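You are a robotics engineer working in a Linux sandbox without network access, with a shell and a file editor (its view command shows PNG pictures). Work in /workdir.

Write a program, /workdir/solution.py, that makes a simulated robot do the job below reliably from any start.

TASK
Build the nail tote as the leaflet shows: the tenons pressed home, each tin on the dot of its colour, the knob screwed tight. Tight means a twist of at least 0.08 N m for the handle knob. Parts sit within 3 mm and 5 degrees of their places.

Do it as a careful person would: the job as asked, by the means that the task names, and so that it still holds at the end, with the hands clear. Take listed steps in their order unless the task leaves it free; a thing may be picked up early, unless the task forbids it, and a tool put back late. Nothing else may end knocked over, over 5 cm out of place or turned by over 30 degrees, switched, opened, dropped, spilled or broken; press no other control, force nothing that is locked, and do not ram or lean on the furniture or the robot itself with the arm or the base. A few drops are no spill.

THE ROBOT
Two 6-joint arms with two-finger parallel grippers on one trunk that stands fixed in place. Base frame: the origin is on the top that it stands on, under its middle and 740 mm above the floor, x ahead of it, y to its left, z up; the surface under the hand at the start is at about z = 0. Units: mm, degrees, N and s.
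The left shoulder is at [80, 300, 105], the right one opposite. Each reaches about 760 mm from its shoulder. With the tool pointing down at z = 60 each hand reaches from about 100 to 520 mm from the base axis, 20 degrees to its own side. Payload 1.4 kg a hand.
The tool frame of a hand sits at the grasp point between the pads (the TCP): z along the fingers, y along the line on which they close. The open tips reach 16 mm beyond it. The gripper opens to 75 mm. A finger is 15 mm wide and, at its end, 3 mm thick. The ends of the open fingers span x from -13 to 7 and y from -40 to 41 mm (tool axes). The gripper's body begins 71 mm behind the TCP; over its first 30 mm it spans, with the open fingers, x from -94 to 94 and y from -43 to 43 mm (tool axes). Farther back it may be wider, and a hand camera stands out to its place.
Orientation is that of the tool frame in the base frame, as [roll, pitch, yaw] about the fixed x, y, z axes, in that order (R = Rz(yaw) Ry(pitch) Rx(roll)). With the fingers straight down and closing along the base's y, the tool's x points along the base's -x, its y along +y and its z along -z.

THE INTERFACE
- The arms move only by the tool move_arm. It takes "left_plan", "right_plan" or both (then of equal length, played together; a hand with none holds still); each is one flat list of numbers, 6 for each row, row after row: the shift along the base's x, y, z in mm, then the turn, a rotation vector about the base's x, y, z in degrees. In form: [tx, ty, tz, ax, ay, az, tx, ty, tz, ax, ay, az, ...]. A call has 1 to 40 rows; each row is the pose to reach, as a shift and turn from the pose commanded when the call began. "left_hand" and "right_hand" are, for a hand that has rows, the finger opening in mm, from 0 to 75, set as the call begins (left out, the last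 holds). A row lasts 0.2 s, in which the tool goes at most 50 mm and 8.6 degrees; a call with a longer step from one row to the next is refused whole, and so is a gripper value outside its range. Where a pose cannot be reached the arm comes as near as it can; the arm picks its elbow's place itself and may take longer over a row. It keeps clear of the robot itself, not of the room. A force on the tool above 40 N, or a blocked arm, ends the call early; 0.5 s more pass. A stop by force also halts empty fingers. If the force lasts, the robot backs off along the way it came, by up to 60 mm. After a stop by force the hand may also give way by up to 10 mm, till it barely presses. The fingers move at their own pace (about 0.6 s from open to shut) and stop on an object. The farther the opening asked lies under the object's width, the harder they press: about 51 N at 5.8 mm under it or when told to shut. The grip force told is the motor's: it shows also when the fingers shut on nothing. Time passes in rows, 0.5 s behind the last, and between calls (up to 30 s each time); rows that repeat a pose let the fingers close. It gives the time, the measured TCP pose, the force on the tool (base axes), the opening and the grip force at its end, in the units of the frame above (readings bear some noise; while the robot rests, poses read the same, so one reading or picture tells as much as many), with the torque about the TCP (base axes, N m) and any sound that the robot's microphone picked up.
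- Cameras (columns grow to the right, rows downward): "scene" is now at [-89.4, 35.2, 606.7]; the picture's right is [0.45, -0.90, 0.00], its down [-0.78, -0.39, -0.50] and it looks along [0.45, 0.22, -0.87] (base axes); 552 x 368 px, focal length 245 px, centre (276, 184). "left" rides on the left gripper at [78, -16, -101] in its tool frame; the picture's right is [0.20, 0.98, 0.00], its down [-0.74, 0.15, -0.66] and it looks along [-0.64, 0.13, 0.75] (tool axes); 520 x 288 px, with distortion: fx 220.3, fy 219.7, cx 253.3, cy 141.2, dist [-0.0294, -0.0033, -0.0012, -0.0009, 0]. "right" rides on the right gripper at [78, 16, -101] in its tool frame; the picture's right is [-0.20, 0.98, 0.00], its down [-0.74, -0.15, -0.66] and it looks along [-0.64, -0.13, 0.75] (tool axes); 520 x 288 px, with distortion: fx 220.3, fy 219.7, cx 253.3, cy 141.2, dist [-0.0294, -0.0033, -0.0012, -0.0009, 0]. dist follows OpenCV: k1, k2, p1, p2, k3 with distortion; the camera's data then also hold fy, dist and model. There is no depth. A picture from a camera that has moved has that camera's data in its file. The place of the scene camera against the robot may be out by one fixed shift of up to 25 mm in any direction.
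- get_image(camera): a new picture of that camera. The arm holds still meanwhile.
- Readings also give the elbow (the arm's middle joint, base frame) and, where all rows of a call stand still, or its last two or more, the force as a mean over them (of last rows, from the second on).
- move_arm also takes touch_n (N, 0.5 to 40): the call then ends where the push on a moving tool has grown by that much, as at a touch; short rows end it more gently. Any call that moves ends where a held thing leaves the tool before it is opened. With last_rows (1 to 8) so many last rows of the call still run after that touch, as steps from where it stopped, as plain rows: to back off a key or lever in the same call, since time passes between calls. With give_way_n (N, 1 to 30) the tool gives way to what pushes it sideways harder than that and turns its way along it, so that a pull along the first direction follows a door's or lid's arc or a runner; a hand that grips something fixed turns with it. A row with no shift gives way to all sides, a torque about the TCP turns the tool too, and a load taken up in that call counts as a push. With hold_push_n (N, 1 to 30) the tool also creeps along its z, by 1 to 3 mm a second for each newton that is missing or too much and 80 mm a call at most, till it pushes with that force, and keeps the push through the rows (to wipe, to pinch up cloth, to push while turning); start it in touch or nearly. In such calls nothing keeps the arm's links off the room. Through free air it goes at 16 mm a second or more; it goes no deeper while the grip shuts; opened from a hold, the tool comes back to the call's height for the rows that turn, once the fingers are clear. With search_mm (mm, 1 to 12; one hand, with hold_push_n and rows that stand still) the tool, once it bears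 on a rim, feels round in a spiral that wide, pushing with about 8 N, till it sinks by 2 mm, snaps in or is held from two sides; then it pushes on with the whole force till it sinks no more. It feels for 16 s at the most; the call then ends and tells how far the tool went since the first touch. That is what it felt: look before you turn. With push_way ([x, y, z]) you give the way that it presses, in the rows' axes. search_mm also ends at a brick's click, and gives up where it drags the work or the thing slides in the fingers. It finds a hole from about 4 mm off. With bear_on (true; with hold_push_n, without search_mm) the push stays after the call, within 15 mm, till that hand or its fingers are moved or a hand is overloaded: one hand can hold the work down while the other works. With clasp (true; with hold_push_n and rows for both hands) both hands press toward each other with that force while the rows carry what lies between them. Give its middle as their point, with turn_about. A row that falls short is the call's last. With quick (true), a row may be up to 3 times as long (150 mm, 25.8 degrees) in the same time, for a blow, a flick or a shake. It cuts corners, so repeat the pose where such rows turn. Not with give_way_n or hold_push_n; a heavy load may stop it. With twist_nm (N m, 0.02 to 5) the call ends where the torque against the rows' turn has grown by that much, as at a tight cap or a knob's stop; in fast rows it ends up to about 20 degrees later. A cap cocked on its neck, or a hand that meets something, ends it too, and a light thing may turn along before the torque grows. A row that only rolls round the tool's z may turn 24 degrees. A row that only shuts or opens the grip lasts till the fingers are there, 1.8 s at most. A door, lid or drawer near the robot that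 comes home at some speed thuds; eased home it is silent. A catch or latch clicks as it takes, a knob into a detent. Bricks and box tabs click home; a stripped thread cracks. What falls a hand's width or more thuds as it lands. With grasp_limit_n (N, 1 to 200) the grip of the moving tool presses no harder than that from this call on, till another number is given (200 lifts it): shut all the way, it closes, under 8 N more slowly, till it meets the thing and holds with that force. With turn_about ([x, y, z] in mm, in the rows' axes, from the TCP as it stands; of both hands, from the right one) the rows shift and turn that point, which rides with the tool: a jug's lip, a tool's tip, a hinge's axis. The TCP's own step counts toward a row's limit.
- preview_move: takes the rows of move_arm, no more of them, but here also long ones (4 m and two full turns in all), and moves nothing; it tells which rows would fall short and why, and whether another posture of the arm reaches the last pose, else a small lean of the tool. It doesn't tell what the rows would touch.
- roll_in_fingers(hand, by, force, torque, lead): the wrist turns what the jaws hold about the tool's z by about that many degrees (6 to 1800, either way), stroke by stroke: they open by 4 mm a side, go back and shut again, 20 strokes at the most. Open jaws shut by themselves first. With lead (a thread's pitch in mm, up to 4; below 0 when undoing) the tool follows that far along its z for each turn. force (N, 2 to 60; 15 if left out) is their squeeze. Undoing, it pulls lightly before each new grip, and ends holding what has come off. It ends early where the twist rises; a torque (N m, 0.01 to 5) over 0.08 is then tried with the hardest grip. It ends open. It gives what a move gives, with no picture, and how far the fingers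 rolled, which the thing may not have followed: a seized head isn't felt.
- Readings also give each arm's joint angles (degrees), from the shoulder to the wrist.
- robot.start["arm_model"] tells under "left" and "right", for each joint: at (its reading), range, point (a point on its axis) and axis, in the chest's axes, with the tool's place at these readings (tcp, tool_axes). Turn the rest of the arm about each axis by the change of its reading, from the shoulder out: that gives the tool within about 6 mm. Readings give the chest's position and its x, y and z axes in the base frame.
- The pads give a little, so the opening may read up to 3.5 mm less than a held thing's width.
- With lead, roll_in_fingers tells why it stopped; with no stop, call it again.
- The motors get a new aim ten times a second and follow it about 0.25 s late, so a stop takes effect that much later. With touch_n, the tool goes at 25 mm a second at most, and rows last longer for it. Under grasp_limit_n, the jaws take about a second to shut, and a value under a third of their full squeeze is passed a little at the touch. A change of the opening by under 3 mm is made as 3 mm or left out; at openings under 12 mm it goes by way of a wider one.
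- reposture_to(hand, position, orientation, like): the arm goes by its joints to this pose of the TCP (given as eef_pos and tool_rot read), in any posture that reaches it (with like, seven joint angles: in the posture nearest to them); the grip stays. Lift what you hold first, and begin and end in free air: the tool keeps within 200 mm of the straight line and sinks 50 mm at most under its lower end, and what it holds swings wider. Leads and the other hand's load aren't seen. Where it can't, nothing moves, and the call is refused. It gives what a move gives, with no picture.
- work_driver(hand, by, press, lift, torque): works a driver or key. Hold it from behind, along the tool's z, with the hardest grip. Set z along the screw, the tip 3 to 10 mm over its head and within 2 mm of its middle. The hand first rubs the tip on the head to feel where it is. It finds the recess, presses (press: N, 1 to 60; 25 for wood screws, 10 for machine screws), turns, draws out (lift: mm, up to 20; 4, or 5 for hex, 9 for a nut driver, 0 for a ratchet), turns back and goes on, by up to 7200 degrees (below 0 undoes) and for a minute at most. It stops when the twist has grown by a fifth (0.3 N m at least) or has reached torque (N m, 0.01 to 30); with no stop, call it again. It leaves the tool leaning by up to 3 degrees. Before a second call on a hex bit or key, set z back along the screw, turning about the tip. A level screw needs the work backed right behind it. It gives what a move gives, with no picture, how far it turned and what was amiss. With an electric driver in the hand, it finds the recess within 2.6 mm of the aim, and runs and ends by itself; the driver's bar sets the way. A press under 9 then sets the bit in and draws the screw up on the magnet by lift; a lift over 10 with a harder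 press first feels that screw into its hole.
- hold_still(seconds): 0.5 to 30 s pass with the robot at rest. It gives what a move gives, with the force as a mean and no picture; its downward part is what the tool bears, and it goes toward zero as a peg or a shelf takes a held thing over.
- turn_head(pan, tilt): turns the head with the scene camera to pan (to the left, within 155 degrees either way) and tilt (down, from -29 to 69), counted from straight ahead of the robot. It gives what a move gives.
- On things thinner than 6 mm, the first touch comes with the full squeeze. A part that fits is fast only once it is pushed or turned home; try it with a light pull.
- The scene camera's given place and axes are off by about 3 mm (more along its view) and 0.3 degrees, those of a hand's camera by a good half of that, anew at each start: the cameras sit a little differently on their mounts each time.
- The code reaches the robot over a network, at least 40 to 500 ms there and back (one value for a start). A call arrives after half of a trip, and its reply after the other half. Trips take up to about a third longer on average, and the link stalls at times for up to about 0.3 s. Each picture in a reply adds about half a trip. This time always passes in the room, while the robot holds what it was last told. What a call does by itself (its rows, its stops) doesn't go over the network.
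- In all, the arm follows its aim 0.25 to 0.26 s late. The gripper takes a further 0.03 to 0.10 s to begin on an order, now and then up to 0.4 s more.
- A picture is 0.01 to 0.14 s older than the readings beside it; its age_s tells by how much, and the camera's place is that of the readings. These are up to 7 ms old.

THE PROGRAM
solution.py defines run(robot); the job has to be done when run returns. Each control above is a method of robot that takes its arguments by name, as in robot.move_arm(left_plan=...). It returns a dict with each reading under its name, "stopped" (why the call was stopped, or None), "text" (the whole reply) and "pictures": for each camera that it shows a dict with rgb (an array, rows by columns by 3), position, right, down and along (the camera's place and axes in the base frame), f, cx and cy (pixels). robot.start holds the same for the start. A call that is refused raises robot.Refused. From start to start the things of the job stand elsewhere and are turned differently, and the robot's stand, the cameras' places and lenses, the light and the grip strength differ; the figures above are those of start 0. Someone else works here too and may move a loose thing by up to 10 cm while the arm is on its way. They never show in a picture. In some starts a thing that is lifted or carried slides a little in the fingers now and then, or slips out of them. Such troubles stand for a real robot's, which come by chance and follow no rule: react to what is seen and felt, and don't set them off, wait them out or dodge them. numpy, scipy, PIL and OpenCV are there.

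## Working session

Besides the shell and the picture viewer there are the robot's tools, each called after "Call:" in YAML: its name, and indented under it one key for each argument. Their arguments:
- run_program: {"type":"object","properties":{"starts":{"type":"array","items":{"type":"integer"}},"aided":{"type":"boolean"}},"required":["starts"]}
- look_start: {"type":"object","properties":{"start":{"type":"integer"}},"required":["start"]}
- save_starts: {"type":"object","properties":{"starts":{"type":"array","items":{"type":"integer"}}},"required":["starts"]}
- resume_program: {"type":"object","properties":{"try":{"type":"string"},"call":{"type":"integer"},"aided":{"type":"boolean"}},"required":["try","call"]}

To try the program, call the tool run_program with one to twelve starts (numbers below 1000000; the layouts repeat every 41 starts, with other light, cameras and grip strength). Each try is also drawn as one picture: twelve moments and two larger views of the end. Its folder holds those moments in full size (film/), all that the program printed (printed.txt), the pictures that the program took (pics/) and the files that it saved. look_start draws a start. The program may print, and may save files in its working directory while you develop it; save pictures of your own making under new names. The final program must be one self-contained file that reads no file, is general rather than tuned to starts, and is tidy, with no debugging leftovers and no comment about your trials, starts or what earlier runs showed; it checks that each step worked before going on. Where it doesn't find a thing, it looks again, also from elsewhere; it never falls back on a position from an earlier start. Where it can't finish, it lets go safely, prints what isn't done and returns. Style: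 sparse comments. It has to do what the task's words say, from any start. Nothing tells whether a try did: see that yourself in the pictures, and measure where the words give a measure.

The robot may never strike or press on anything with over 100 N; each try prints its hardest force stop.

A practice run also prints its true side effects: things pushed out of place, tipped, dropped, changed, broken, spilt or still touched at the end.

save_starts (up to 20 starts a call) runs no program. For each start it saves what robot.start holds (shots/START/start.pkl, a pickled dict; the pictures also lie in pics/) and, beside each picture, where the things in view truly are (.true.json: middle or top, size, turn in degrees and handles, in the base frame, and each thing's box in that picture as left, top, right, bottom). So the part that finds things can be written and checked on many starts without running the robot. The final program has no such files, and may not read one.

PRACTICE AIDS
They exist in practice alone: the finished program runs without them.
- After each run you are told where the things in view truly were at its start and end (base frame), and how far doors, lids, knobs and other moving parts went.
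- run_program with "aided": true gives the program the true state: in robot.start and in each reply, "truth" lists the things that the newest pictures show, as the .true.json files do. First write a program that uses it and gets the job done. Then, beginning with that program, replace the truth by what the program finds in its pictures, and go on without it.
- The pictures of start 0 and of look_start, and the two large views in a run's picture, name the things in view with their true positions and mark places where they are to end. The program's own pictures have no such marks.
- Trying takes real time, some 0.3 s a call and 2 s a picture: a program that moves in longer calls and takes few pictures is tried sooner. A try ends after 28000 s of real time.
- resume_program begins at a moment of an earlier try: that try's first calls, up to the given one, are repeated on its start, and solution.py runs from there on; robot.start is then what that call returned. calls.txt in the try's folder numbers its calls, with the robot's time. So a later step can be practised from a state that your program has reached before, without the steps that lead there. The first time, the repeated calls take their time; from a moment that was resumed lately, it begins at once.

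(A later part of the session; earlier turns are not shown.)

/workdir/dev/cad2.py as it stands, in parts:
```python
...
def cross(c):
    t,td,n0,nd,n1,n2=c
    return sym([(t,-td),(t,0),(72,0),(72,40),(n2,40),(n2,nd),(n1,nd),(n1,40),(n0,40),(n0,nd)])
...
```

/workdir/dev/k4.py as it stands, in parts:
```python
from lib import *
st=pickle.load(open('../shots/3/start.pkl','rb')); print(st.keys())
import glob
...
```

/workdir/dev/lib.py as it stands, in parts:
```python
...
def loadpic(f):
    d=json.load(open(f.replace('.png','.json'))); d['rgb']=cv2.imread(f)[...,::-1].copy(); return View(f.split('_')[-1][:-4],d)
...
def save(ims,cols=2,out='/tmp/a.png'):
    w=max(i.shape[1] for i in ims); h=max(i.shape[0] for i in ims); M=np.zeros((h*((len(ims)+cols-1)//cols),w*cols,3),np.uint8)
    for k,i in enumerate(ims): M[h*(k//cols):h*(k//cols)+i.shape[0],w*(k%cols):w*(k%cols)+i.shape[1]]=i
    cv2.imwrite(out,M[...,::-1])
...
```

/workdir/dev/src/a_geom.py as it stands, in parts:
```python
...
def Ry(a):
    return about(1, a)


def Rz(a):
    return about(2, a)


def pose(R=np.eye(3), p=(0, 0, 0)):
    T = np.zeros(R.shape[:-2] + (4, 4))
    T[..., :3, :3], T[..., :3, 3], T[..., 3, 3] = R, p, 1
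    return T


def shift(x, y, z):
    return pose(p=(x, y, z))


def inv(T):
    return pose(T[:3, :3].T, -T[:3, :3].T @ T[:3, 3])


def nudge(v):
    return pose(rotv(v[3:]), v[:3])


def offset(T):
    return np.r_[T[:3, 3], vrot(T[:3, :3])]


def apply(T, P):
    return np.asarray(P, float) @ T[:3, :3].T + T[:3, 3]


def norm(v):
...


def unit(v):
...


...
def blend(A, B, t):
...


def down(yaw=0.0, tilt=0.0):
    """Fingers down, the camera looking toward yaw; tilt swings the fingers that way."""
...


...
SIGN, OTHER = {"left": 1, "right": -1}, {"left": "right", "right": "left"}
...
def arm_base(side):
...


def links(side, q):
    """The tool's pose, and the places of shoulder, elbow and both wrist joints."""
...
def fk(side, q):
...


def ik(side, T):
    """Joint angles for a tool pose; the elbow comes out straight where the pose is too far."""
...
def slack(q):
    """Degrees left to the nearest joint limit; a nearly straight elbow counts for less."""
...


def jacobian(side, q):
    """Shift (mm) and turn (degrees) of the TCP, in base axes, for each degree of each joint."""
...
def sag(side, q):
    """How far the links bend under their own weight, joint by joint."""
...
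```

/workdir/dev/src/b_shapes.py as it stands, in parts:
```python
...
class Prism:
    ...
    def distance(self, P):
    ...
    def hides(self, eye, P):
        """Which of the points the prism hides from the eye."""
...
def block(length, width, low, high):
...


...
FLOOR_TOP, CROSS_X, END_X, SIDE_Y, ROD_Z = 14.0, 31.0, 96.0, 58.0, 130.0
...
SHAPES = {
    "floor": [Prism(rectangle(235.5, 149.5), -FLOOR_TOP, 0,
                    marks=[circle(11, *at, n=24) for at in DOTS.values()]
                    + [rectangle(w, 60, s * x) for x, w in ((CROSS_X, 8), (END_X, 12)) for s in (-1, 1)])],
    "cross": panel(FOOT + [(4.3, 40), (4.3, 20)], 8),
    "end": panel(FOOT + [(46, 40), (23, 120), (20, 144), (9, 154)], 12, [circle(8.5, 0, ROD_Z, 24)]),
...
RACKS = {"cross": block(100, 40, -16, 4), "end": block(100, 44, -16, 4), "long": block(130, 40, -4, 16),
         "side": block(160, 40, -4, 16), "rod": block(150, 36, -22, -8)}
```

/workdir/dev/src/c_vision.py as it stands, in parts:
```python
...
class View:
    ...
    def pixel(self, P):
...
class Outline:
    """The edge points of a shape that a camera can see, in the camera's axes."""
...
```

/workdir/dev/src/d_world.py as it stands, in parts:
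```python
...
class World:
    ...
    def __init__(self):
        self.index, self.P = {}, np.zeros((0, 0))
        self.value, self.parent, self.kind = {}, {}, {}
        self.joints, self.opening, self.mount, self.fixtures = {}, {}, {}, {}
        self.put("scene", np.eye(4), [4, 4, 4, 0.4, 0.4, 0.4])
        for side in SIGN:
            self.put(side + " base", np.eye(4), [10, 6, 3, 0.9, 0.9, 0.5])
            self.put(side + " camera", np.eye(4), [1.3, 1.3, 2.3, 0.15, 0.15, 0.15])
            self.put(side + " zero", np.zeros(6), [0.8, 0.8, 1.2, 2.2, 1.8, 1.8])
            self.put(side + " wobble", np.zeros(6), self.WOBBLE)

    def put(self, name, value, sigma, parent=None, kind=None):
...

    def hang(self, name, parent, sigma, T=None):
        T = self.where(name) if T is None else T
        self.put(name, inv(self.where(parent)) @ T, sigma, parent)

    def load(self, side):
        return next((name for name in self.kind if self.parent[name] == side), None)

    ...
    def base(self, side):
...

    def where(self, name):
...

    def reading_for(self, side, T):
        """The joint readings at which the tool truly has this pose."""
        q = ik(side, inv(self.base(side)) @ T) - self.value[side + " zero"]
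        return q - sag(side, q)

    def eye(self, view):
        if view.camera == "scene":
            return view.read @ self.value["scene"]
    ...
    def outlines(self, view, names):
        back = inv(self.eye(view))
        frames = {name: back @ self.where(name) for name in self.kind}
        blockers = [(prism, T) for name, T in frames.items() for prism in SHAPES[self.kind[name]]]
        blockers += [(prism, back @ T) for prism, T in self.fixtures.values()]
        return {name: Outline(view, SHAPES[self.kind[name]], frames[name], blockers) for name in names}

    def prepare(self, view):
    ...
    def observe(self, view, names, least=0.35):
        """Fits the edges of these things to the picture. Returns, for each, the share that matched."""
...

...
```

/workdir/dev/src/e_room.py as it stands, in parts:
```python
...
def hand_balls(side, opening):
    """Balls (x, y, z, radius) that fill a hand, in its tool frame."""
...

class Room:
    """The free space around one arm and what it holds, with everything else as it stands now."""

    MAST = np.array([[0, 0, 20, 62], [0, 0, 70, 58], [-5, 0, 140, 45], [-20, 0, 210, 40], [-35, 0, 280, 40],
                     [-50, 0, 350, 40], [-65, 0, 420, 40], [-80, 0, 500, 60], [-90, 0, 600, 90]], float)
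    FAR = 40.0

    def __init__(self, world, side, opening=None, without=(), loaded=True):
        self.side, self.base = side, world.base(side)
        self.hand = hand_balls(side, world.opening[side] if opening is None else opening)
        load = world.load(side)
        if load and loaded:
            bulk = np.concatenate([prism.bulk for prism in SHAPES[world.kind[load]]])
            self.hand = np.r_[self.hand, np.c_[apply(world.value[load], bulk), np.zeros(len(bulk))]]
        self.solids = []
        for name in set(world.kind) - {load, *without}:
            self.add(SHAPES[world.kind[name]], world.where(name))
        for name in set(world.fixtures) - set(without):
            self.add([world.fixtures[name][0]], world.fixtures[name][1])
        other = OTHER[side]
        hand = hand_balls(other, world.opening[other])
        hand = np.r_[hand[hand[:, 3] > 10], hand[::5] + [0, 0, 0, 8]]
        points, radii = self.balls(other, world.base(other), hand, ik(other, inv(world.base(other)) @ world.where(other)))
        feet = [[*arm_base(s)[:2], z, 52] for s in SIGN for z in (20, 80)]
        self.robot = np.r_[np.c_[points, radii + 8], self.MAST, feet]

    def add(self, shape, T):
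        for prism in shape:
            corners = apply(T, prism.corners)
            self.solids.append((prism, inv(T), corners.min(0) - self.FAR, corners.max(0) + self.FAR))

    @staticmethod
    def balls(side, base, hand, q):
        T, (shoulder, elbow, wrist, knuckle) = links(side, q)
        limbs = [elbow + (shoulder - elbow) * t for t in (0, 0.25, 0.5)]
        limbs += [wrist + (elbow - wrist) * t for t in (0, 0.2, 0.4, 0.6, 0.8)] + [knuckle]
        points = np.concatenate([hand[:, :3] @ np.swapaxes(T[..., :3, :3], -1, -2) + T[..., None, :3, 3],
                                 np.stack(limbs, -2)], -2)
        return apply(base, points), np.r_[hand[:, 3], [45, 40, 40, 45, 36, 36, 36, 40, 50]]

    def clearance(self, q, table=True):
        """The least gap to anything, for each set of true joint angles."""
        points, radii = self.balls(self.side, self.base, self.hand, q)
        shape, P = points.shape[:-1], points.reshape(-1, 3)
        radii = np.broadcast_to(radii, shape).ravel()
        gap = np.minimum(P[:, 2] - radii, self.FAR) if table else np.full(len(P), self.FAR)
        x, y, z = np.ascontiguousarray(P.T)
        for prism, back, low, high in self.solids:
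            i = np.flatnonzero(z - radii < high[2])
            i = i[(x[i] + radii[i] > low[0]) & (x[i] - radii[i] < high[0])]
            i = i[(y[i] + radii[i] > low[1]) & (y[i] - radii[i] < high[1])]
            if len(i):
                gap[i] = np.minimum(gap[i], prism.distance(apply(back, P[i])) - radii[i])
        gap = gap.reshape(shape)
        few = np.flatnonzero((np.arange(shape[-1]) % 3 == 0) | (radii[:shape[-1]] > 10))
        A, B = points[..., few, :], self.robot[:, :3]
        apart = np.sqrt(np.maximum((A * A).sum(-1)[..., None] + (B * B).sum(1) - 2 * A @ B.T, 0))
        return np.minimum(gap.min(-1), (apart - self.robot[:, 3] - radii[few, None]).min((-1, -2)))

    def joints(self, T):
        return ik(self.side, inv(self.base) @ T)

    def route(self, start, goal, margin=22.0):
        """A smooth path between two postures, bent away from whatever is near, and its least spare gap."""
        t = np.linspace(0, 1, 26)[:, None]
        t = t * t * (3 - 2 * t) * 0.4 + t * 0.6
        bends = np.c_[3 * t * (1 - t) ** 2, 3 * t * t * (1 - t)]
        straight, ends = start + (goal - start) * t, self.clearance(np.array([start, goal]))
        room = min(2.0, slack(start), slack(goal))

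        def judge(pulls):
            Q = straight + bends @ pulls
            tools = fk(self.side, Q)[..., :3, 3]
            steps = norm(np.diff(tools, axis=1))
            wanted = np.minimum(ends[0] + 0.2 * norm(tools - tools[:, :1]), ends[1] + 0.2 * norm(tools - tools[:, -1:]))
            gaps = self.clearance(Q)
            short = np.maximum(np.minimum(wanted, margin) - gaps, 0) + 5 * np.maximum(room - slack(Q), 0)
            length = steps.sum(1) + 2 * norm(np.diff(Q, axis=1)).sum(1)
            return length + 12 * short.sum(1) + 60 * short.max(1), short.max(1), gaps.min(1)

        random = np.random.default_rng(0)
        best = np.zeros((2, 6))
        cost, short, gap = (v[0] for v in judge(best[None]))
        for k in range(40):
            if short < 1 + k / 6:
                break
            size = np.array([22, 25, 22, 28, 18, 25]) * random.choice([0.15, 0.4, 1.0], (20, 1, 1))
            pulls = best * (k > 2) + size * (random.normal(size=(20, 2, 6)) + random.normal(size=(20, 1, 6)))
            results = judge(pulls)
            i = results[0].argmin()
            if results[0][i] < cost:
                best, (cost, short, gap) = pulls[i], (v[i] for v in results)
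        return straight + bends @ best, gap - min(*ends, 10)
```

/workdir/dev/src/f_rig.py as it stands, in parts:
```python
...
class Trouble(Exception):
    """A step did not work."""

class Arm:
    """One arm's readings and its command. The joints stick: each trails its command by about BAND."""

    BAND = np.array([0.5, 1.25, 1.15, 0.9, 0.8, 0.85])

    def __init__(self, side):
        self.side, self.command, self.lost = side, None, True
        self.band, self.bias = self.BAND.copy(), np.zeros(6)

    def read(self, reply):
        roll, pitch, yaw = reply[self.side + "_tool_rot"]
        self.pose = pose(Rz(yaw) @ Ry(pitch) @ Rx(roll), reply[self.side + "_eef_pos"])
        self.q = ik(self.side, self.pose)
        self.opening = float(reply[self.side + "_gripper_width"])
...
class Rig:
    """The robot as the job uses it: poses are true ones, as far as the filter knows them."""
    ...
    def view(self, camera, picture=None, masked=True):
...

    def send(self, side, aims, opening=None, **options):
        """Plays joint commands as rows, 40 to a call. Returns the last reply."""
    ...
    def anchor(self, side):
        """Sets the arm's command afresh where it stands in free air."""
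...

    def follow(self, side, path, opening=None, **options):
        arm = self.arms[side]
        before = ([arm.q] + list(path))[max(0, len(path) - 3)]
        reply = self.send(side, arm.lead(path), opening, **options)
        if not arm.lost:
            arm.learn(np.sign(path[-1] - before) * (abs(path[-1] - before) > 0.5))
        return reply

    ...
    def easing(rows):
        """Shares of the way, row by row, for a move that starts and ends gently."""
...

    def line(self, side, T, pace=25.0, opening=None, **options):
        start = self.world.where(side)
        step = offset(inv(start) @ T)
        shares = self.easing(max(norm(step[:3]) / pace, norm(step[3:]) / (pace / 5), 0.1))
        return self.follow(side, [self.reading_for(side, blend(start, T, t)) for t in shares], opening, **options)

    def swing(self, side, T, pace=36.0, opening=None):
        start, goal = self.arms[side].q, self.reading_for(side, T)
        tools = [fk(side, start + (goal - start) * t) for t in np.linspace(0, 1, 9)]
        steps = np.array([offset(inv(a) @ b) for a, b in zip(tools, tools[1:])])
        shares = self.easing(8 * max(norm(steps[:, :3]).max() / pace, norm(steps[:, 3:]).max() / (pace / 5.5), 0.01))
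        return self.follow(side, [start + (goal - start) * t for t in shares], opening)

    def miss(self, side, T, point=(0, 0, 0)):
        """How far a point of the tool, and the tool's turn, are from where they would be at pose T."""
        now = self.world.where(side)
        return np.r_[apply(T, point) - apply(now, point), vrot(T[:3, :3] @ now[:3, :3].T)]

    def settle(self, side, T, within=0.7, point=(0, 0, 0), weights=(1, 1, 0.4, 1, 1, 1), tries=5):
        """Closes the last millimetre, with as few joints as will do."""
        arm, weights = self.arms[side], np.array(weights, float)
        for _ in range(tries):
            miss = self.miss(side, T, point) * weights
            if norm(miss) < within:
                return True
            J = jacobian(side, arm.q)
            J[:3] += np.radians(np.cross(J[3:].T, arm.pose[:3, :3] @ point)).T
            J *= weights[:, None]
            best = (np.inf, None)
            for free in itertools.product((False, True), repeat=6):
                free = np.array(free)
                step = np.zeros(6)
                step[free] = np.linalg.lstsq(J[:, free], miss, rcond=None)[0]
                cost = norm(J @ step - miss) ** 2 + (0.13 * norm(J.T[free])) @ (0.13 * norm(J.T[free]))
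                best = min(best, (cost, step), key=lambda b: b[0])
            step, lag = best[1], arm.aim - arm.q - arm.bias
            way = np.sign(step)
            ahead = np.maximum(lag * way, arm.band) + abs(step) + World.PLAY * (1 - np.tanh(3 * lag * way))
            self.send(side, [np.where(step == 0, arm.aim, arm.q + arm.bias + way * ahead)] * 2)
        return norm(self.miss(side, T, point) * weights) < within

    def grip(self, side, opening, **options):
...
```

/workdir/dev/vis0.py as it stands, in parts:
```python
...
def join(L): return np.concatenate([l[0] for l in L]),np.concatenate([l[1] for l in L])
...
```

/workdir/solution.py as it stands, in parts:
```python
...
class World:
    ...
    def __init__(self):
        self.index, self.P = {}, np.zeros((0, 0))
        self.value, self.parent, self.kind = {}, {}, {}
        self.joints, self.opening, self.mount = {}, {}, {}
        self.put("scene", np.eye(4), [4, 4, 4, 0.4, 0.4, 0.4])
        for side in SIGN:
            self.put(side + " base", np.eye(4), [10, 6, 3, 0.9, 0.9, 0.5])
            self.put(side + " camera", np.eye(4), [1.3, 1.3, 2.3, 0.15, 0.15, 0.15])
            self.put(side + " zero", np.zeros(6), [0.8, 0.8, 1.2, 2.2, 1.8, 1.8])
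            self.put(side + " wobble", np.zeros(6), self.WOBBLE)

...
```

View /tmp/a.png

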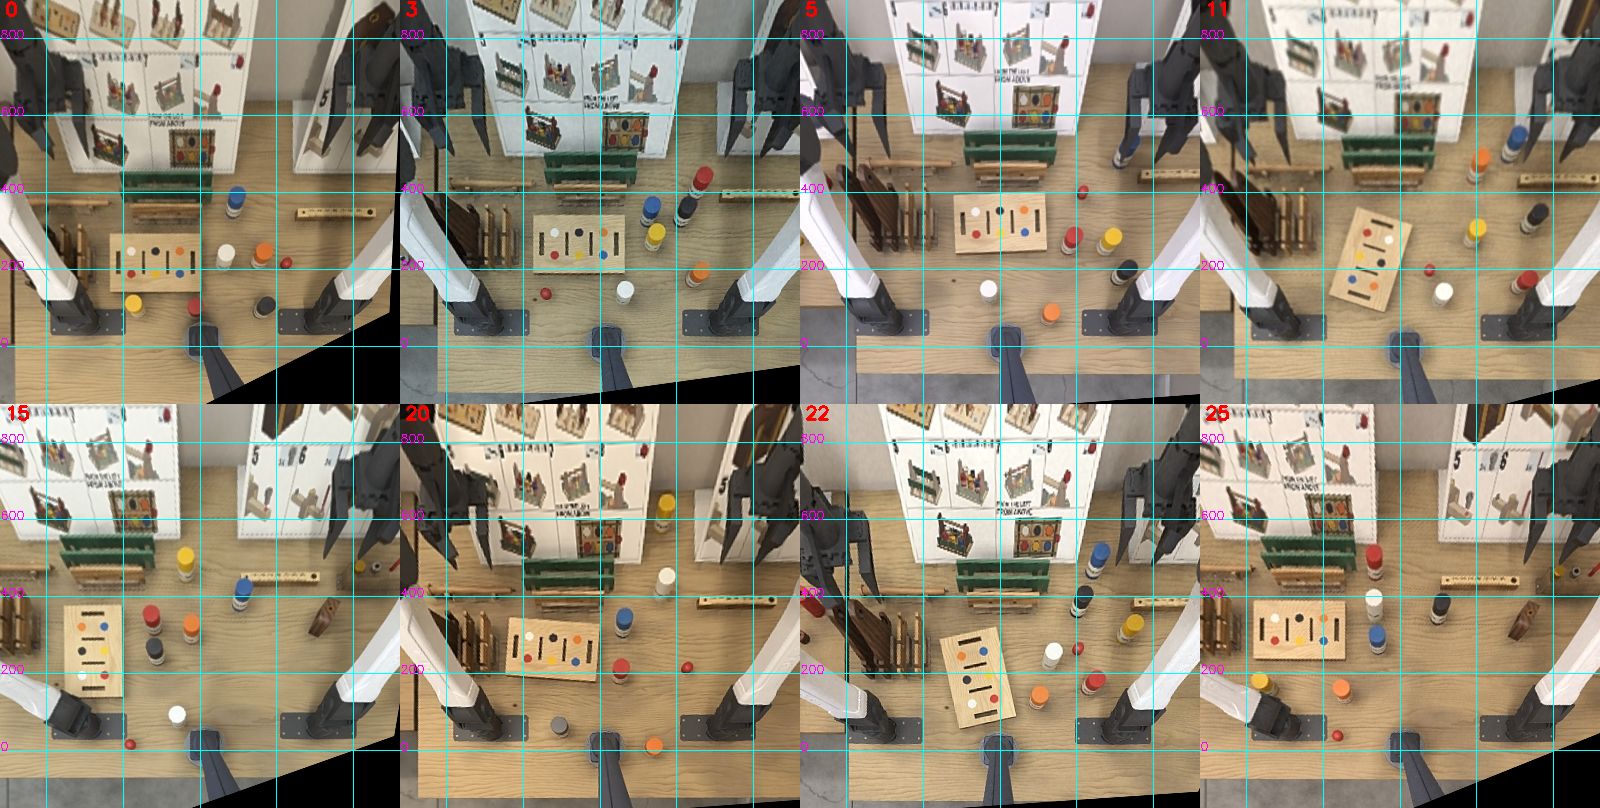

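```bash
cd /workdir/dev; cat > k6.py <<'E'
from lib import *
ims=[]
def box(im,v,prism,T,k,col):
    C=apply(T,prism.corners)
    for i,j in itertools.combinations(range(8),2):
        if bin(i^j).count('1')==1:
            P=apply(inv(v.read),np.linspace(C[i],C[j],20)); P=P[P[:,2]>20]
            if len(P): cv2.polylines(im,[np.round((v.pixel(P)+.5)*k).astype(np.int32)],False,col,1)
for n,K in ((3,(260,40)),(25,(310,240))):
    v=loadpic(f'../shots/{n}/pics/000_scene.png'); k=3
    im=cv2.resize(v.rgb,None,fx=k,fy=k,interpolation=cv2.INTER_CUBIC)
    for lean,col in ((15,(255,0,0)),(25,(0,255,0))):
        box(im,v,block(4,420,0,380),pose(Ry(lean),[K[0]+240,K[1]+15,0]),k,col)
    box(im,v,block(4,420,0,380),pose(Ry(20),[K[0]+240,K[1]-550,0]),k,(0,0,255))
    for kind,x,y,z,a in (('long',125,0,4,90),('side',165,0,4,90),('cross',0,207,16,0),('end',0,333,16,0),('rod',149,250,22,90)):
        box(im,v,RACKS[kind],pose(Rz(a),[K[0]+x,K[1]+y,z]),k,(0,255,255))
    ims.append(im[0:800,500:1300] if n==3 else im[0:800,450:1250])
save(ims,2)
E
python3 k6.py
```

```text
(no output)
```

View /tmp/a.png

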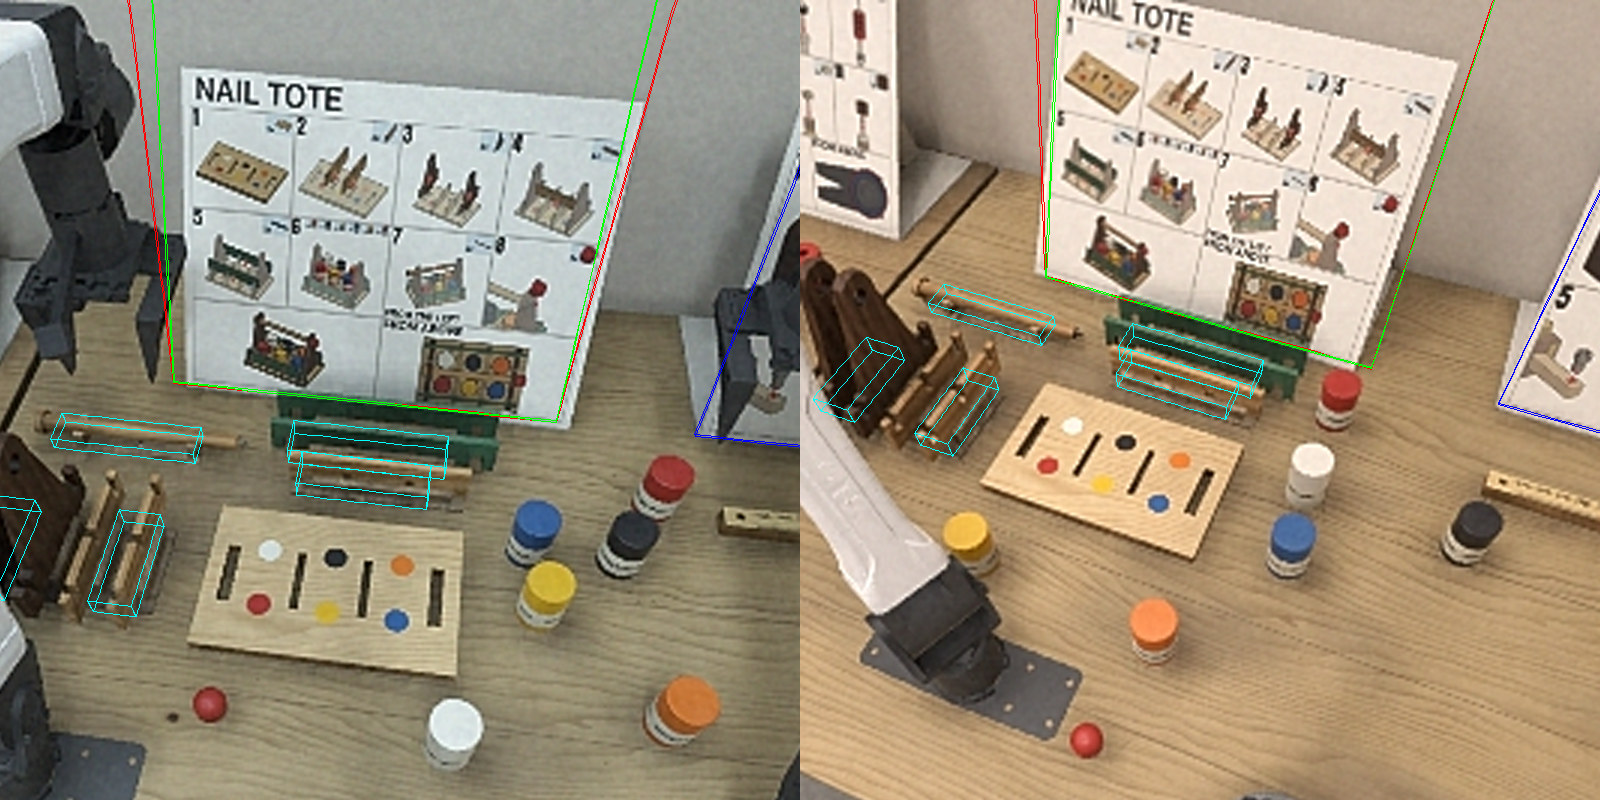

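```bash
cd /workdir/dev; python3 - <<'E'
p='src/e_room.py'; s=open(p).read()
a=s.index('class Room:')
s=s[:a]+'''class Room:
    """The free space around one arm and what it holds, with everything else as it stands now."""

    MAST = np.array([[0, 0, 20, 62], [0, 0, 70, 58], [-5, 0, 140, 45], [-20, 0, 210, 40], [-35, 0, 280, 40],
                     [-50, 0, 350, 40], [-65, 0, 420, 40], [-80, 0, 500, 60], [-90, 0, 600, 90]], float)
    FAR, CRUISE = 40.0, 72.0

    def __init__(self, world, side, opening=None, without=(), loaded=True):
        self.side, self.base = side, world.base(side)
        self.hand = hand_balls(side, world.opening[side] if opening is None else opening)
        load = world.load(side)
        if load and loaded:
            bulk = np.concatenate([prism.bulk for prism in SHAPES[world.kind[load]]])
            self.hand = np.r_[self.hand, np.c_[apply(world.value[load], bulk), np.zeros(len(bulk))]]
        self.solids = []
        for name, prism, T in world.solids():
            if name != load and name not in without:
                corners = apply(T, prism.corners)
                self.solids.append((prism, inv(T), corners.min(0) - self.FAR, corners.max(0) + self.FAR))
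        self.robot = np.r_[self.MAST, [[*arm_base(s)[:2], z, 45] for s in SIGN for z in (20, 80)]]
        if OTHER[side] not in without:
            self.robot = np.r_[self.robot, self.arm_balls(world, OTHER[side]) + [0, 0, 0, 8]]

    @classmethod
    def arm_balls(cls, world, side):
        hand = hand_balls(side, world.opening[side])
        q = ik(side, inv(world.base(side)) @ world.where(side))
        return np.column_stack(cls.balls(side, world.base(side), np.r_[hand[hand[:, 3] > 10], hand[::3]], q))

    @staticmethod
    def balls(side, base, hand, q):
        T, (shoulder, elbow, wrist, knuckle) = links(side, q)
        limbs = [elbow + (shoulder - elbow) * t for t in (0, 0.25, 0.5)]
        limbs += [wrist + (elbow - wrist) * t for t in (0, 0.2, 0.4, 0.6, 0.8)] + [knuckle]
        points = np.concatenate([hand[:, :3] @ np.swapaxes(T[..., :3, :3], -1, -2) + T[..., None, :3, 3],
                                 np.stack(limbs, -2)], -2)
        return apply(base, points), np.r_[hand[:, 3], [45, 40, 40, 45, 36, 36, 36, 40, 50]]

    def gaps(self, q):
        """For each set of true joint angles: the least gap to any thing, and to the table."""
        points, radii = self.balls(self.side, self.base, self.hand, q)
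        P, r = points.reshape(-1, 3), np.broadcast_to(radii, points.shape[:-1]).ravel()
        gap = np.full(len(P), self.FAR)
        x, y, z = np.ascontiguousarray(P.T)
        for prism, back, low, high in self.solids:
            i = np.flatnonzero(z - r < high[2])
            i = i[(x[i] + r[i] > low[0]) & (x[i] - r[i] < high[0])]
            i = i[(y[i] + r[i] > low[1]) & (y[i] - r[i] < high[1])]
            if len(i):
                gap[i] = np.minimum(gap[i], prism.distance(apply(back, P[i])) - r[i])
        few = np.flatnonzero((np.arange(len(radii)) % 3 == 0) | (radii > 10))
        A, B = points[..., few, :], self.robot[:, :3]
        apart = np.sqrt(np.maximum((A * A).sum(-1)[..., None] + (B * B).sum(1) - 2 * A @ B.T, 0))
        apart = (apart - self.robot[:, 3] - radii[few, None]).min((-1, -2))
        return np.minimum(gap.reshape(points.shape[:-1]).min(-1), apart), (points[..., 2] - radii).min(-1)

    def joints(self, T):
        return ik(self.side, inv(self.base) @ T)

    def ease(self, poses):
        """How well the arm takes these tool poses: its gap in mm or twice its slack in degrees, at the least."""
        Q = np.array([self.joints(T) for T in poses])
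        ease = 2 * slack(Q) - 2
        if ease.min() < 0:
            return ease.min()
        gap, height = self.gaps(Q)
        return min(ease.min(), gap.min(), 4 * height.min())

    def route(self, start, goal, margin=22.0):
        """A smooth path between two postures, bent away from whatever is near, and the gap it has to spare."""
        t = np.linspace(0, 1, 26)[:, None]
        t = t * t * (3 - 2 * t) * 0.4 + t * 0.6
        bends = np.c_[3 * t * (1 - t) ** 2, 3 * t * t * (1 - t)]
        straight, (end_gaps, end_heights) = start + (goal - start) * t, self.gaps(np.array([start, goal]))
        room = min(2.0, slack(start), slack(goal))

        def judge(pulls):
            Q = straight + bends @ pulls
            tools = fk(self.side, Q)[..., :3, 3]
            away = np.stack([norm(tools - tools[:, :1]), norm(tools - tools[:, -1:])], -1)
            gap, height = self.gaps(Q)
            short = np.maximum(np.minimum((end_gaps + 0.2 * away).min(-1), margin) - gap,
                               (np.minimum((end_heights + 0.4 * away).min(-1), self.CRUISE) - height) / 2)
            short = np.maximum(short, 0) + 5 * np.maximum(room - slack(Q), 0)
            length = norm(np.diff(tools, axis=1)).sum(1) + 2 * norm(np.diff(Q, axis=1)).sum(1)
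            return length + 12 * short.sum(1) + 60 * short.max(1), short.max(1), np.minimum(gap, height).min(1)

        random = np.random.default_rng(0)
        best = np.zeros((2, 6))
        cost, short, gap = (v[0] for v in judge(best[None]))
        for k in range(50):
            if short < 1 + k / 6:
                break
            size = np.array([22, 25, 22, 28, 18, 25]) * random.choice([0.15, 0.4, 1.0], (20, 1, 1))
            pulls = best * (k > 2) + size * (random.normal(size=(20, 2, 6)) + random.normal(size=(20, 1, 6)))
            results = judge(pulls)
            i = results[0].argmin()
            if results[0][i] < cost:
                best, (cost, short, gap) = pulls[i], (v[i] for v in results)
        return straight + bends @ best, gap - min(*end_gaps, *end_heights, 10)


'''
open(p,'w').write(s)
p='src/d_world.py'; s=open(p).read()
s=s.replace('''        frames = {name: back @ self.where(name) for name in self.kind}
        blockers = [(prism, T) for name, T in frames.items() for prism in SHAPES[self.kind[name]]]
        blockers += [(prism, back @ T) for prism, T in self.fixtures.values()]
        return {name: Outline(view, SHAPES[self.kind[name]], frames[name], blockers) for name in names}
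''','''        blockers = [(prism, back @ T) for _, prism, T in self.solids()]
        return {name: Outline(view, SHAPES[self.kind[name]], back @ self.where(name), blockers) for name in names}
''')
s=s.replace('''    def load(self, side):''','''    def solids(self):
        things = [(name, prism, self.where(name)) for name, kind in self.kind.items() for prism in SHAPES[kind]]
        return things + [(name, prism, self.where("racks") @ T) for name, (prism, T) in self.fixtures.items()]

    def load(self, side):''')
s=s.replace('''    def reading_for(self, side, T):
        """The joint readings at which the tool truly has this pose."""
        q = ik(side, inv(self.base(side)) @ T) - self.value[side + " zero"]
        return q - sag(side, q)

''','')
s=s.replace('''self.put("scene", np.eye(4), [4, 4, 4, 0.4, 0.4, 0.4])''','''self.put("scene", np.eye(4), [11, 11, 11, 0.4, 0.4, 0.4])''')
s=s.replace('''        self.joints, self.opening, self.mount, self.fixtures = {}, {}, {}, {}
''','''        self.joints, self.opening, self.mount = {}, {}, {}
''').replace('''[(name, prism, self.where("racks") @ T) for name, (prism, T) in self.fixtures.items()]''','''[(name, prism, self.where("racks") @ T) for name, prism, T in FIXTURES if "racks" in self.index]''')
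open(p,'w').write(s)
p='src/b_shapes.py'; s=open(p).read()
s=s[:s.index('RACKS = ')]+'''
# The racks and the leaflet stand together, in a frame at the middle of the long divider's rack.
RACKED = {"long": pose(Rz(-90), [0, 0, 4]), "side 1": pose(Rz(-90), [40, 0, 4]), "side 2": pose(Rz(-90), [80, 0, 4]),
          "cross 1": shift(-125, 207, 16), "cross 2": shift(-125, 249, 16), "end 1": shift(-125, 291, 16),
          "end 2": shift(-125, 333, 16), "rod": pose(Rz(-90), [24, 250, 22])}
FIXTURES = [("rails", block(122, 160, 0, 20), shift(40, 0, 0)), ("rails", block(100, 170, 0, 20), shift(-125, 270, 0)),
            ("cradle", block(36, 150, 0, 13), shift(24, 250, 0))]
FIXTURES += [("board", block(40, width, 0, 320), pose(Ry(22), [134, y, -8]))
             for y, width in ((15, 430), (-565, 440), (600, 440))]
'''
open(p,'w').write(s)
p='src/f_rig.py'; s=open(p).read()
a=s.index('    def reading_for('); b=s.index('    def follow(')
s=s[:a]+'''    def reading_for(self, side, T):
        arm, world = self.arms[side], self.world
        back = inv(world.base(side))
        q = arm.q + ik(side, back @ T) - ik(side, back @ world.where(side))
        return q - sag(side, q) + sag(side, arm.q)

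'''+s[b:]
a=s.index('    def line('); b=s.index('    def miss(')
s=s[:a]+'''    def line(self, side, T, pace=25.0, opening=None, **options):
        """Takes the tool to pose T; the hand, or what it holds, goes straight."""
        load = self.world.load(side)
        held = self.world.value[load] if load else np.eye(4)
        start = self.world.where(side)
        step = offset(inv(start) @ T)
        shares = self.easing(max(norm(step[:3]) / pace, norm(step[3:]) / (pace / 5), 0.1))
        path = [self.reading_for(side, blend(start @ held, T @ held, t) @ inv(held)) for t in shares]
        return self.follow(side, path, opening, **options)

    def go(self, side, T, opening=None, without=(), pace=36.0):
        """Takes the tool to pose T, round whatever is in the way."""
        if self.arms[side].lost:
            self.anchor(side)
        room = Room(self.world, side, max(opening or 0, self.arms[side].opening), without)
        path, spare = room.route(room.joints(self.world.where(side)), room.joints(T))
        if spare < -5 or slack(path[-1]) < 0:
            raise Blocked(f"the {side} arm finds no way")
        tools = fk(side, path)
        steps = np.array([offset(inv(a) @ b) for a, b in zip(tools, tools[1:])])
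        rows = np.r_[0, np.cumsum(np.maximum(norm(steps[:, :3]), 5.5 * norm(steps[:, 3:])) / pace + 1e-4)]
        timed = np.array([np.interp(self.easing(rows[-1]) * rows[-1], rows, q) for q in path.T]).T
        self.follow(side, [self.reading_for(side, room.base @ fk(side, q)) for q in timed], opening)

    def lever(self, side, point):
        """The Jacobian for a point that rides with the tool."""
        arm = self.arms[side]
        J = jacobian(side, arm.q)
        J[:3] += np.radians(np.cross(J[3:].T, arm.pose[:3, :3] @ point)).T
        return J

    def press(self, side, force, point=(0, 0, 0), rows=4):
        """Builds up a force at a point of the tool, by letting each joint's command run ahead."""
        arm = self.arms[side]
        lag = self.lever(side, point)[:3].T @ force / Arm.STIFFNESS
        goal = arm.q + arm.bias + lag + arm.band * np.tanh(lag)
        return self.send(side, [arm.aim + (goal - arm.aim) * min(1, (k + 1) / rows) for k in range(rows + 1)])

    def relax(self, side):
        arm = self.arms[side]
        if arm.lost:
            self.anchor(side)
        else:
            self.send(side, [arm.aim + (arm.q + arm.bias - arm.aim) * t for t in (0.5, 1)])

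'''+s[b:]
s=s.replace('''            J = jacobian(side, arm.q)
            J[:3] += np.radians(np.cross(J[3:].T, arm.pose[:3, :3] @ point)).T
            J *= weights[:, None]
''','''            J = self.lever(side, point) * weights[:, None]
''')
s=s.replace('''class Arm:
''','''class Blocked(Trouble):
    """An arm finds no free way."""


class Arm:
''').replace('''    BAND = np.array([0.5, 1.25, 1.15, 0.9, 0.8, 0.85])
''','''    BAND = np.array([0.5, 1.25, 1.15, 0.9, 0.8, 0.85])
    STIFFNESS = np.array([80, 80, 80, 10, 10, 10]) * 1000 * np.radians(1) ** 2
''')
open(p,'w').write(s)
E
cat > src/h_hands.py <<'E'
# ---------------------------------------------------------------- looking, picking up and putting down

UP = np.array([0.0, 0.0, 1.0])
WIDTH = {"floor": 54, "cross": 8, "end": 12, "long": 8, "side": 8, "rod": 16, "tin": 40, "knob": 28}


def raised(T, height):
    return shift(0, 0, height) @ T


class Grasp:
    """A tool pose in a thing's frame, the opening to come with, and how far above it the hand is free."""

    def __init__(self, R, at, opening, above, cost=0.0):
        self.G, self.opening, self.above, self.cost = pose(R, at), opening, above, cost


class Plan:
    """Which hand takes a thing how, and the turns about the thing's upright at the pick and at the goal."""

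    def __init__(self, score, side, grasp, turn_from, turn_to):
        self.score, self.side, self.grasp = score, side, grasp
        self.turn_from, self.turn_to = pose(Rz(turn_from)), pose(Rz(turn_to))


class Hands:
    def __init__(self, robot):
        self.rig = Rig(robot)
        self.world = self.rig.world

    def look(self, camera, names=None):
        """Takes a picture and fits the things to it; by default all that stand fast or are held."""
        world = self.world
        if names is None:
            names = [name for name in world.kind if world.parent[name] or name == "floor"]
        return world.observe(self.rig.view(camera), names)

    def park(self, side):
        s = SIGN[side]
        self.rig.go(side, pose(down(55 * s, 25), [170, 470 * s, 235]))

    def go(self, side, T, **options):
        try:
            self.rig.go(side, T, **options)
        except Blocked:
            self.park(OTHER[side])
            self.rig.go(side, T, **options)

    def watch(self, side, keys, yaw, tilt=35, distance=200.0):
        """Brings a hand's camera to where it sees these points, as near to the given view as can be."""
        world, keys = self.world, np.array(keys, float)
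        room, mount = Room(world, side, 75), world.mount[side]
        ray = mount[:3, :3] @ unit(np.array([0, -0.3, 1]))
        balls, solids, best = Room.arm_balls(world, OTHER[side]), world.solids(), (np.inf, None)
        options = itertools.product(range(-90, 91, 15), range(-45, 31, 15), (1, 1.25, 1.55, 1.9))
        for cost, turn, lean, scale in sorted((abs(a) / 20 + abs(b) / 15 + 4 * (c - 1), a, b, c) for a, b, c in options):
            if cost > best[0]:
                break
            R = down(yaw + turn, tilt + lean)
            eye = keys.mean(0) - R @ ray * distance * scale
            T = pose(R, eye - R @ mount[:3, 3])
            if room.ease([T]) > 14:
                way = unit(keys - eye)
                hidden = (norm(np.cross(way[:, None], balls[:, :3] - eye)) < balls[:, 3]).any(1)
                for _, prism, frame in solids:
                    hidden |= prism.hides(apply(inv(frame), eye), apply(inv(frame), keys - 12 * way))
                best = min(best, (cost + 10 * hidden.mean(), T), key=lambda b: b[0])
        if best[1] is None:
            raise Blocked(f"the {side} camera finds no view")
        self.rig.go(side, best[1], 75)

    def plan(self, name, grasps, goal, turns, lift, sides=SIGN):
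        """The best way to take a thing from where it is to the goal, lifting it by so much at both."""
        world, best = self.world, Plan(-np.inf, None, None, 0, 0)
        for side in sides:
            rooms = {opening: Room(world, side, opening, (name, OTHER[side]), False)
                     for opening in {grasp.opening for grasp in grasps}}
            for grasp in sorted(grasps, key=lambda g: g.cost):
                cost = grasp.cost + 0.5 * list(sides).index(side)
                found = []
                for T, height in zip((world.where(name), goal), lift):
                    if min([12] + [ease for ease, _ in found]) - cost > best.score:
                        heights = (0, grasp.above / 2, grasp.above, height)
                        found.append(max(self.ease(rooms[grasp.opening], T @ pose(Rz(turn)) @ grasp.G, heights, turn)
                                         for turn in turns))
                if len(found) == 2 and min(found)[0] - cost > best.score:
                    best = Plan(min(found)[0] - cost, side, grasp, found[0][1], found[1][1])
        return best

    @staticmethod
    def ease(room, T, heights, turn):
        roll = abs(room.joints(T)[5])
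        return min(room.ease([raised(T, h) for h in heights]), 12) - roll / 200, turn

    def pick(self, name, plan, lift):
        world, rig, side, grasp = self.world, self.rig, plan.side, plan.grasp
        kind = world.kind[name]

        def tool(height):
            return raised(world.where(name) @ plan.turn_from @ grasp.G, height)

        self.go(side, tool(grasp.above), opening=grasp.opening)
        for _ in range(3):
            self.look(side, list(world.kind))
            if norm(rig.miss(side, tool(grasp.above))[:2]) < 1.2:
                break
            rig.settle(side, tool(grasp.above), 1.0, tries=2)
        rig.line(side, tool(0), 12)
        rig.settle(side, tool(0), 1.0, tries=2)
        width = rig.grip(side, 0)
        if not WIDTH[kind] - 4 < width < WIDTH[kind] + 2.5:
            rig.grip(side, grasp.opening)
            rig.line(side, tool(grasp.above), 12)
            raise Trouble(f"the {name} is not in the fingers")
        self.attach(name, side, plan)
        rig.line(side, raised(world.where(side), lift), 14)

    def attach(self, name, side, plan):
        """The pads have centred the thing and squared it."""
        world = self.world
        T = world.where(name) @ (np.eye(4) if world.kind[name] == "floor" else plan.turn_from)
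        G = plan.grasp.G if world.kind[name] != "floor" else plan.turn_from @ plan.grasp.G
        error = offset(inv(world.where(side)) @ T @ G) * [1, 0, 1, 0, 1, 0]
        world.put(name, nudge(error) @ inv(G), np.zeros(6), side)
        world.doubt_in_hand(name, [0.8, 0.25, 0.8, 0.4, 0.8, 0.4])

    def release(self, side, opening, above):
        self.rig.relax(side)
        self.rig.grip(side, opening)
        self.rig.line(side, raised(self.world.where(side), above), 14)


E
cat > src/i_job.py <<'E'
# ---------------------------------------------------------------- the job

SEATS = {"cross 1": pose(Rz(90), [-CROSS_X, 0, 0]), "cross 2": pose(Rz(90), [CROSS_X, 0, 0]),
         "end 1": pose(Rz(90), [END_X, 0, 0]), "end 2": pose(Rz(90), [-END_X, 0, 0]),
         "long": np.eye(4), "side 1": shift(0, SIDE_Y, 0), "side 2": shift(0, -SIDE_Y, 0)}
MOUTH = {"cross": 12, "end": 12, "long": 40, "side": 40}


def panel_grasps(kind):
    top, depth = (154, 26) if kind == "end" else (40, 5)
    places = {"cross": (-20, 20, -40, 40, 46), "end": (0,), "long": (-55, -60, -65), "side": (-12, -6, 0, 8, -55, -70)}
    return [Grasp(down(0, tilt), [x, 0, top - depth], WIDTH[kind] + 13, depth + 26, abs(tilt) / 12 + abs(x) / 20)
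            for x in places[kind] for tilt in (0, 8, 15, 22, 30, 40, -8, -15, -22)]


class Job(Hands):
    def plan_panel(self, name):
        kind = self.world.kind[name]
        goal = self.world.where("floor") @ SEATS[name]
        return self.plan(name, panel_grasps(kind), goal, (0, 180), (30, MOUTH[kind] + 12))


E
python3 - <<'E'
p='/workdir/dev/src/d_world.py'; s=open(p).read()
s=s.replace('''    def hang(''','''    def doubt_in_hand(self, name, sigma):
        """Adds doubt along and about the axes of the tool that holds the thing."""
        i, T = self.index[name], self.value[name]
        A = np.array([offset(inv(T) @ nudge(0.01 * e) @ T) / 0.01 for e in np.eye(6)]).T * sigma
        self.P[i, i] += A @ A.T

    def hang(''')
open(p,'w').write(s)
E
cat > k7.py <<'E'
from lib import *
class R: pass
def mk(K,F):
    r=R(); r.start=pickle.load(open('../shots/3/start.pkl','rb')); j=Job(r); w=j.world
    w.put('racks',shift(K[0]+125,K[1],0),np.zeros(6))
    for n,T in RACKED.items(): w.put(n,T,np.zeros(6),'racks',n.split()[0])
    w.put('floor',pose(Rz(F[2]),[F[0],F[1],14]),np.zeros(6),kind='floor'); return j
if __name__=='__main__':
  for K in ((210,90),(210,140),(260,-10),(260,140),(310,-10),(310,40),(310,240)):
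    j=mk(K,(232,55,-90)); w=j.world; t=time.time(); out=[]
    for n in SEATS:
        p=j.plan_panel(n)
        out.append('%s %.1f %s x%d t%d'%(n[0]+n[-1],p.score+p.grasp.cost,p.side[0],p.grasp.G[0,3],round(np.degrees(np.arcsin(p.grasp.G[0,2])))))
        w.put(n,SEATS[n],np.zeros(6),'floor')
    print(K,' | '.join(out),'%.1fs'%(time.time()-t))
E
python3 k7.py
```

```text
(210, 90) c1 11.8 l x20 t0 | c2 11.8 l x46 t-8 | e1 10.2 l x0 t40 | e2 11.8 l x0 t22 | lg -6.1 l x-55 t-8 | s1 1.5 l x-6 t0 | s2 2.6 l x-12 t0 0.5s
(210, 140) c1 11.8 l x20 t0 | c2 11.8 l x46 t-8 | e1 10.1 l x0 t40 | e2 11.7 l x0 t22 | lg -6.1 l x-55 t-8 | s1 1.5 l x-6 t0 | s2 2.6 l x-12 t0 0.5s
(260, -10) c1 11.8 l x20 t0 | c2 11.8 l x46 t-8 | e1 10.3 l x0 t40 | e2 11.8 l x0 t22 | lg -6.1 l x-55 t-8 | s1 1.8 l x-12 t15 | s2 1.3 r x0 t15 0.5s
(260, 140) c1 11.8 l x20 t0 | c2 11.8 l x46 t-8 | e1 10.2 l x0 t40 | e2 11.8 l x0 t22 | lg -6.1 l x-55 t-8 | s1 1.5 l x-6 t0 | s2 2.6 l x-12 t0 0.5s
(310, -10) c1 11.8 l x20 t0 | c2 11.8 l x46 t-8 | e1 10.3 l x0 t40 | e2 11.8 l x0 t22 | lg -7.6 l x-65 t0 | s1 2.9 l x0 t40 | s2 2.9 l x0 t40 0.4s
(310, 40) c1 11.8 l x20 t0 | c2 11.8 l x46 t-8 | e1 10.3 l x0 t40 | e2 11.8 l x0 t22 | lg -6.1 l x-55 t-8 | s1 1.8 l x-12 t15 | s2 2.1 l x0 t30 0.4s
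(310, 240) c1 11.8 l x20 t0 | c2 11.8 l x46 t-8 | e1 10.1 l x0 t40 | e2 11.8 l x0 t22 | lg -6.1 l x-55 t-8 | s1 1.5 l x-6 t0 | s2 2.5 l x-12 t0 0.5s
```

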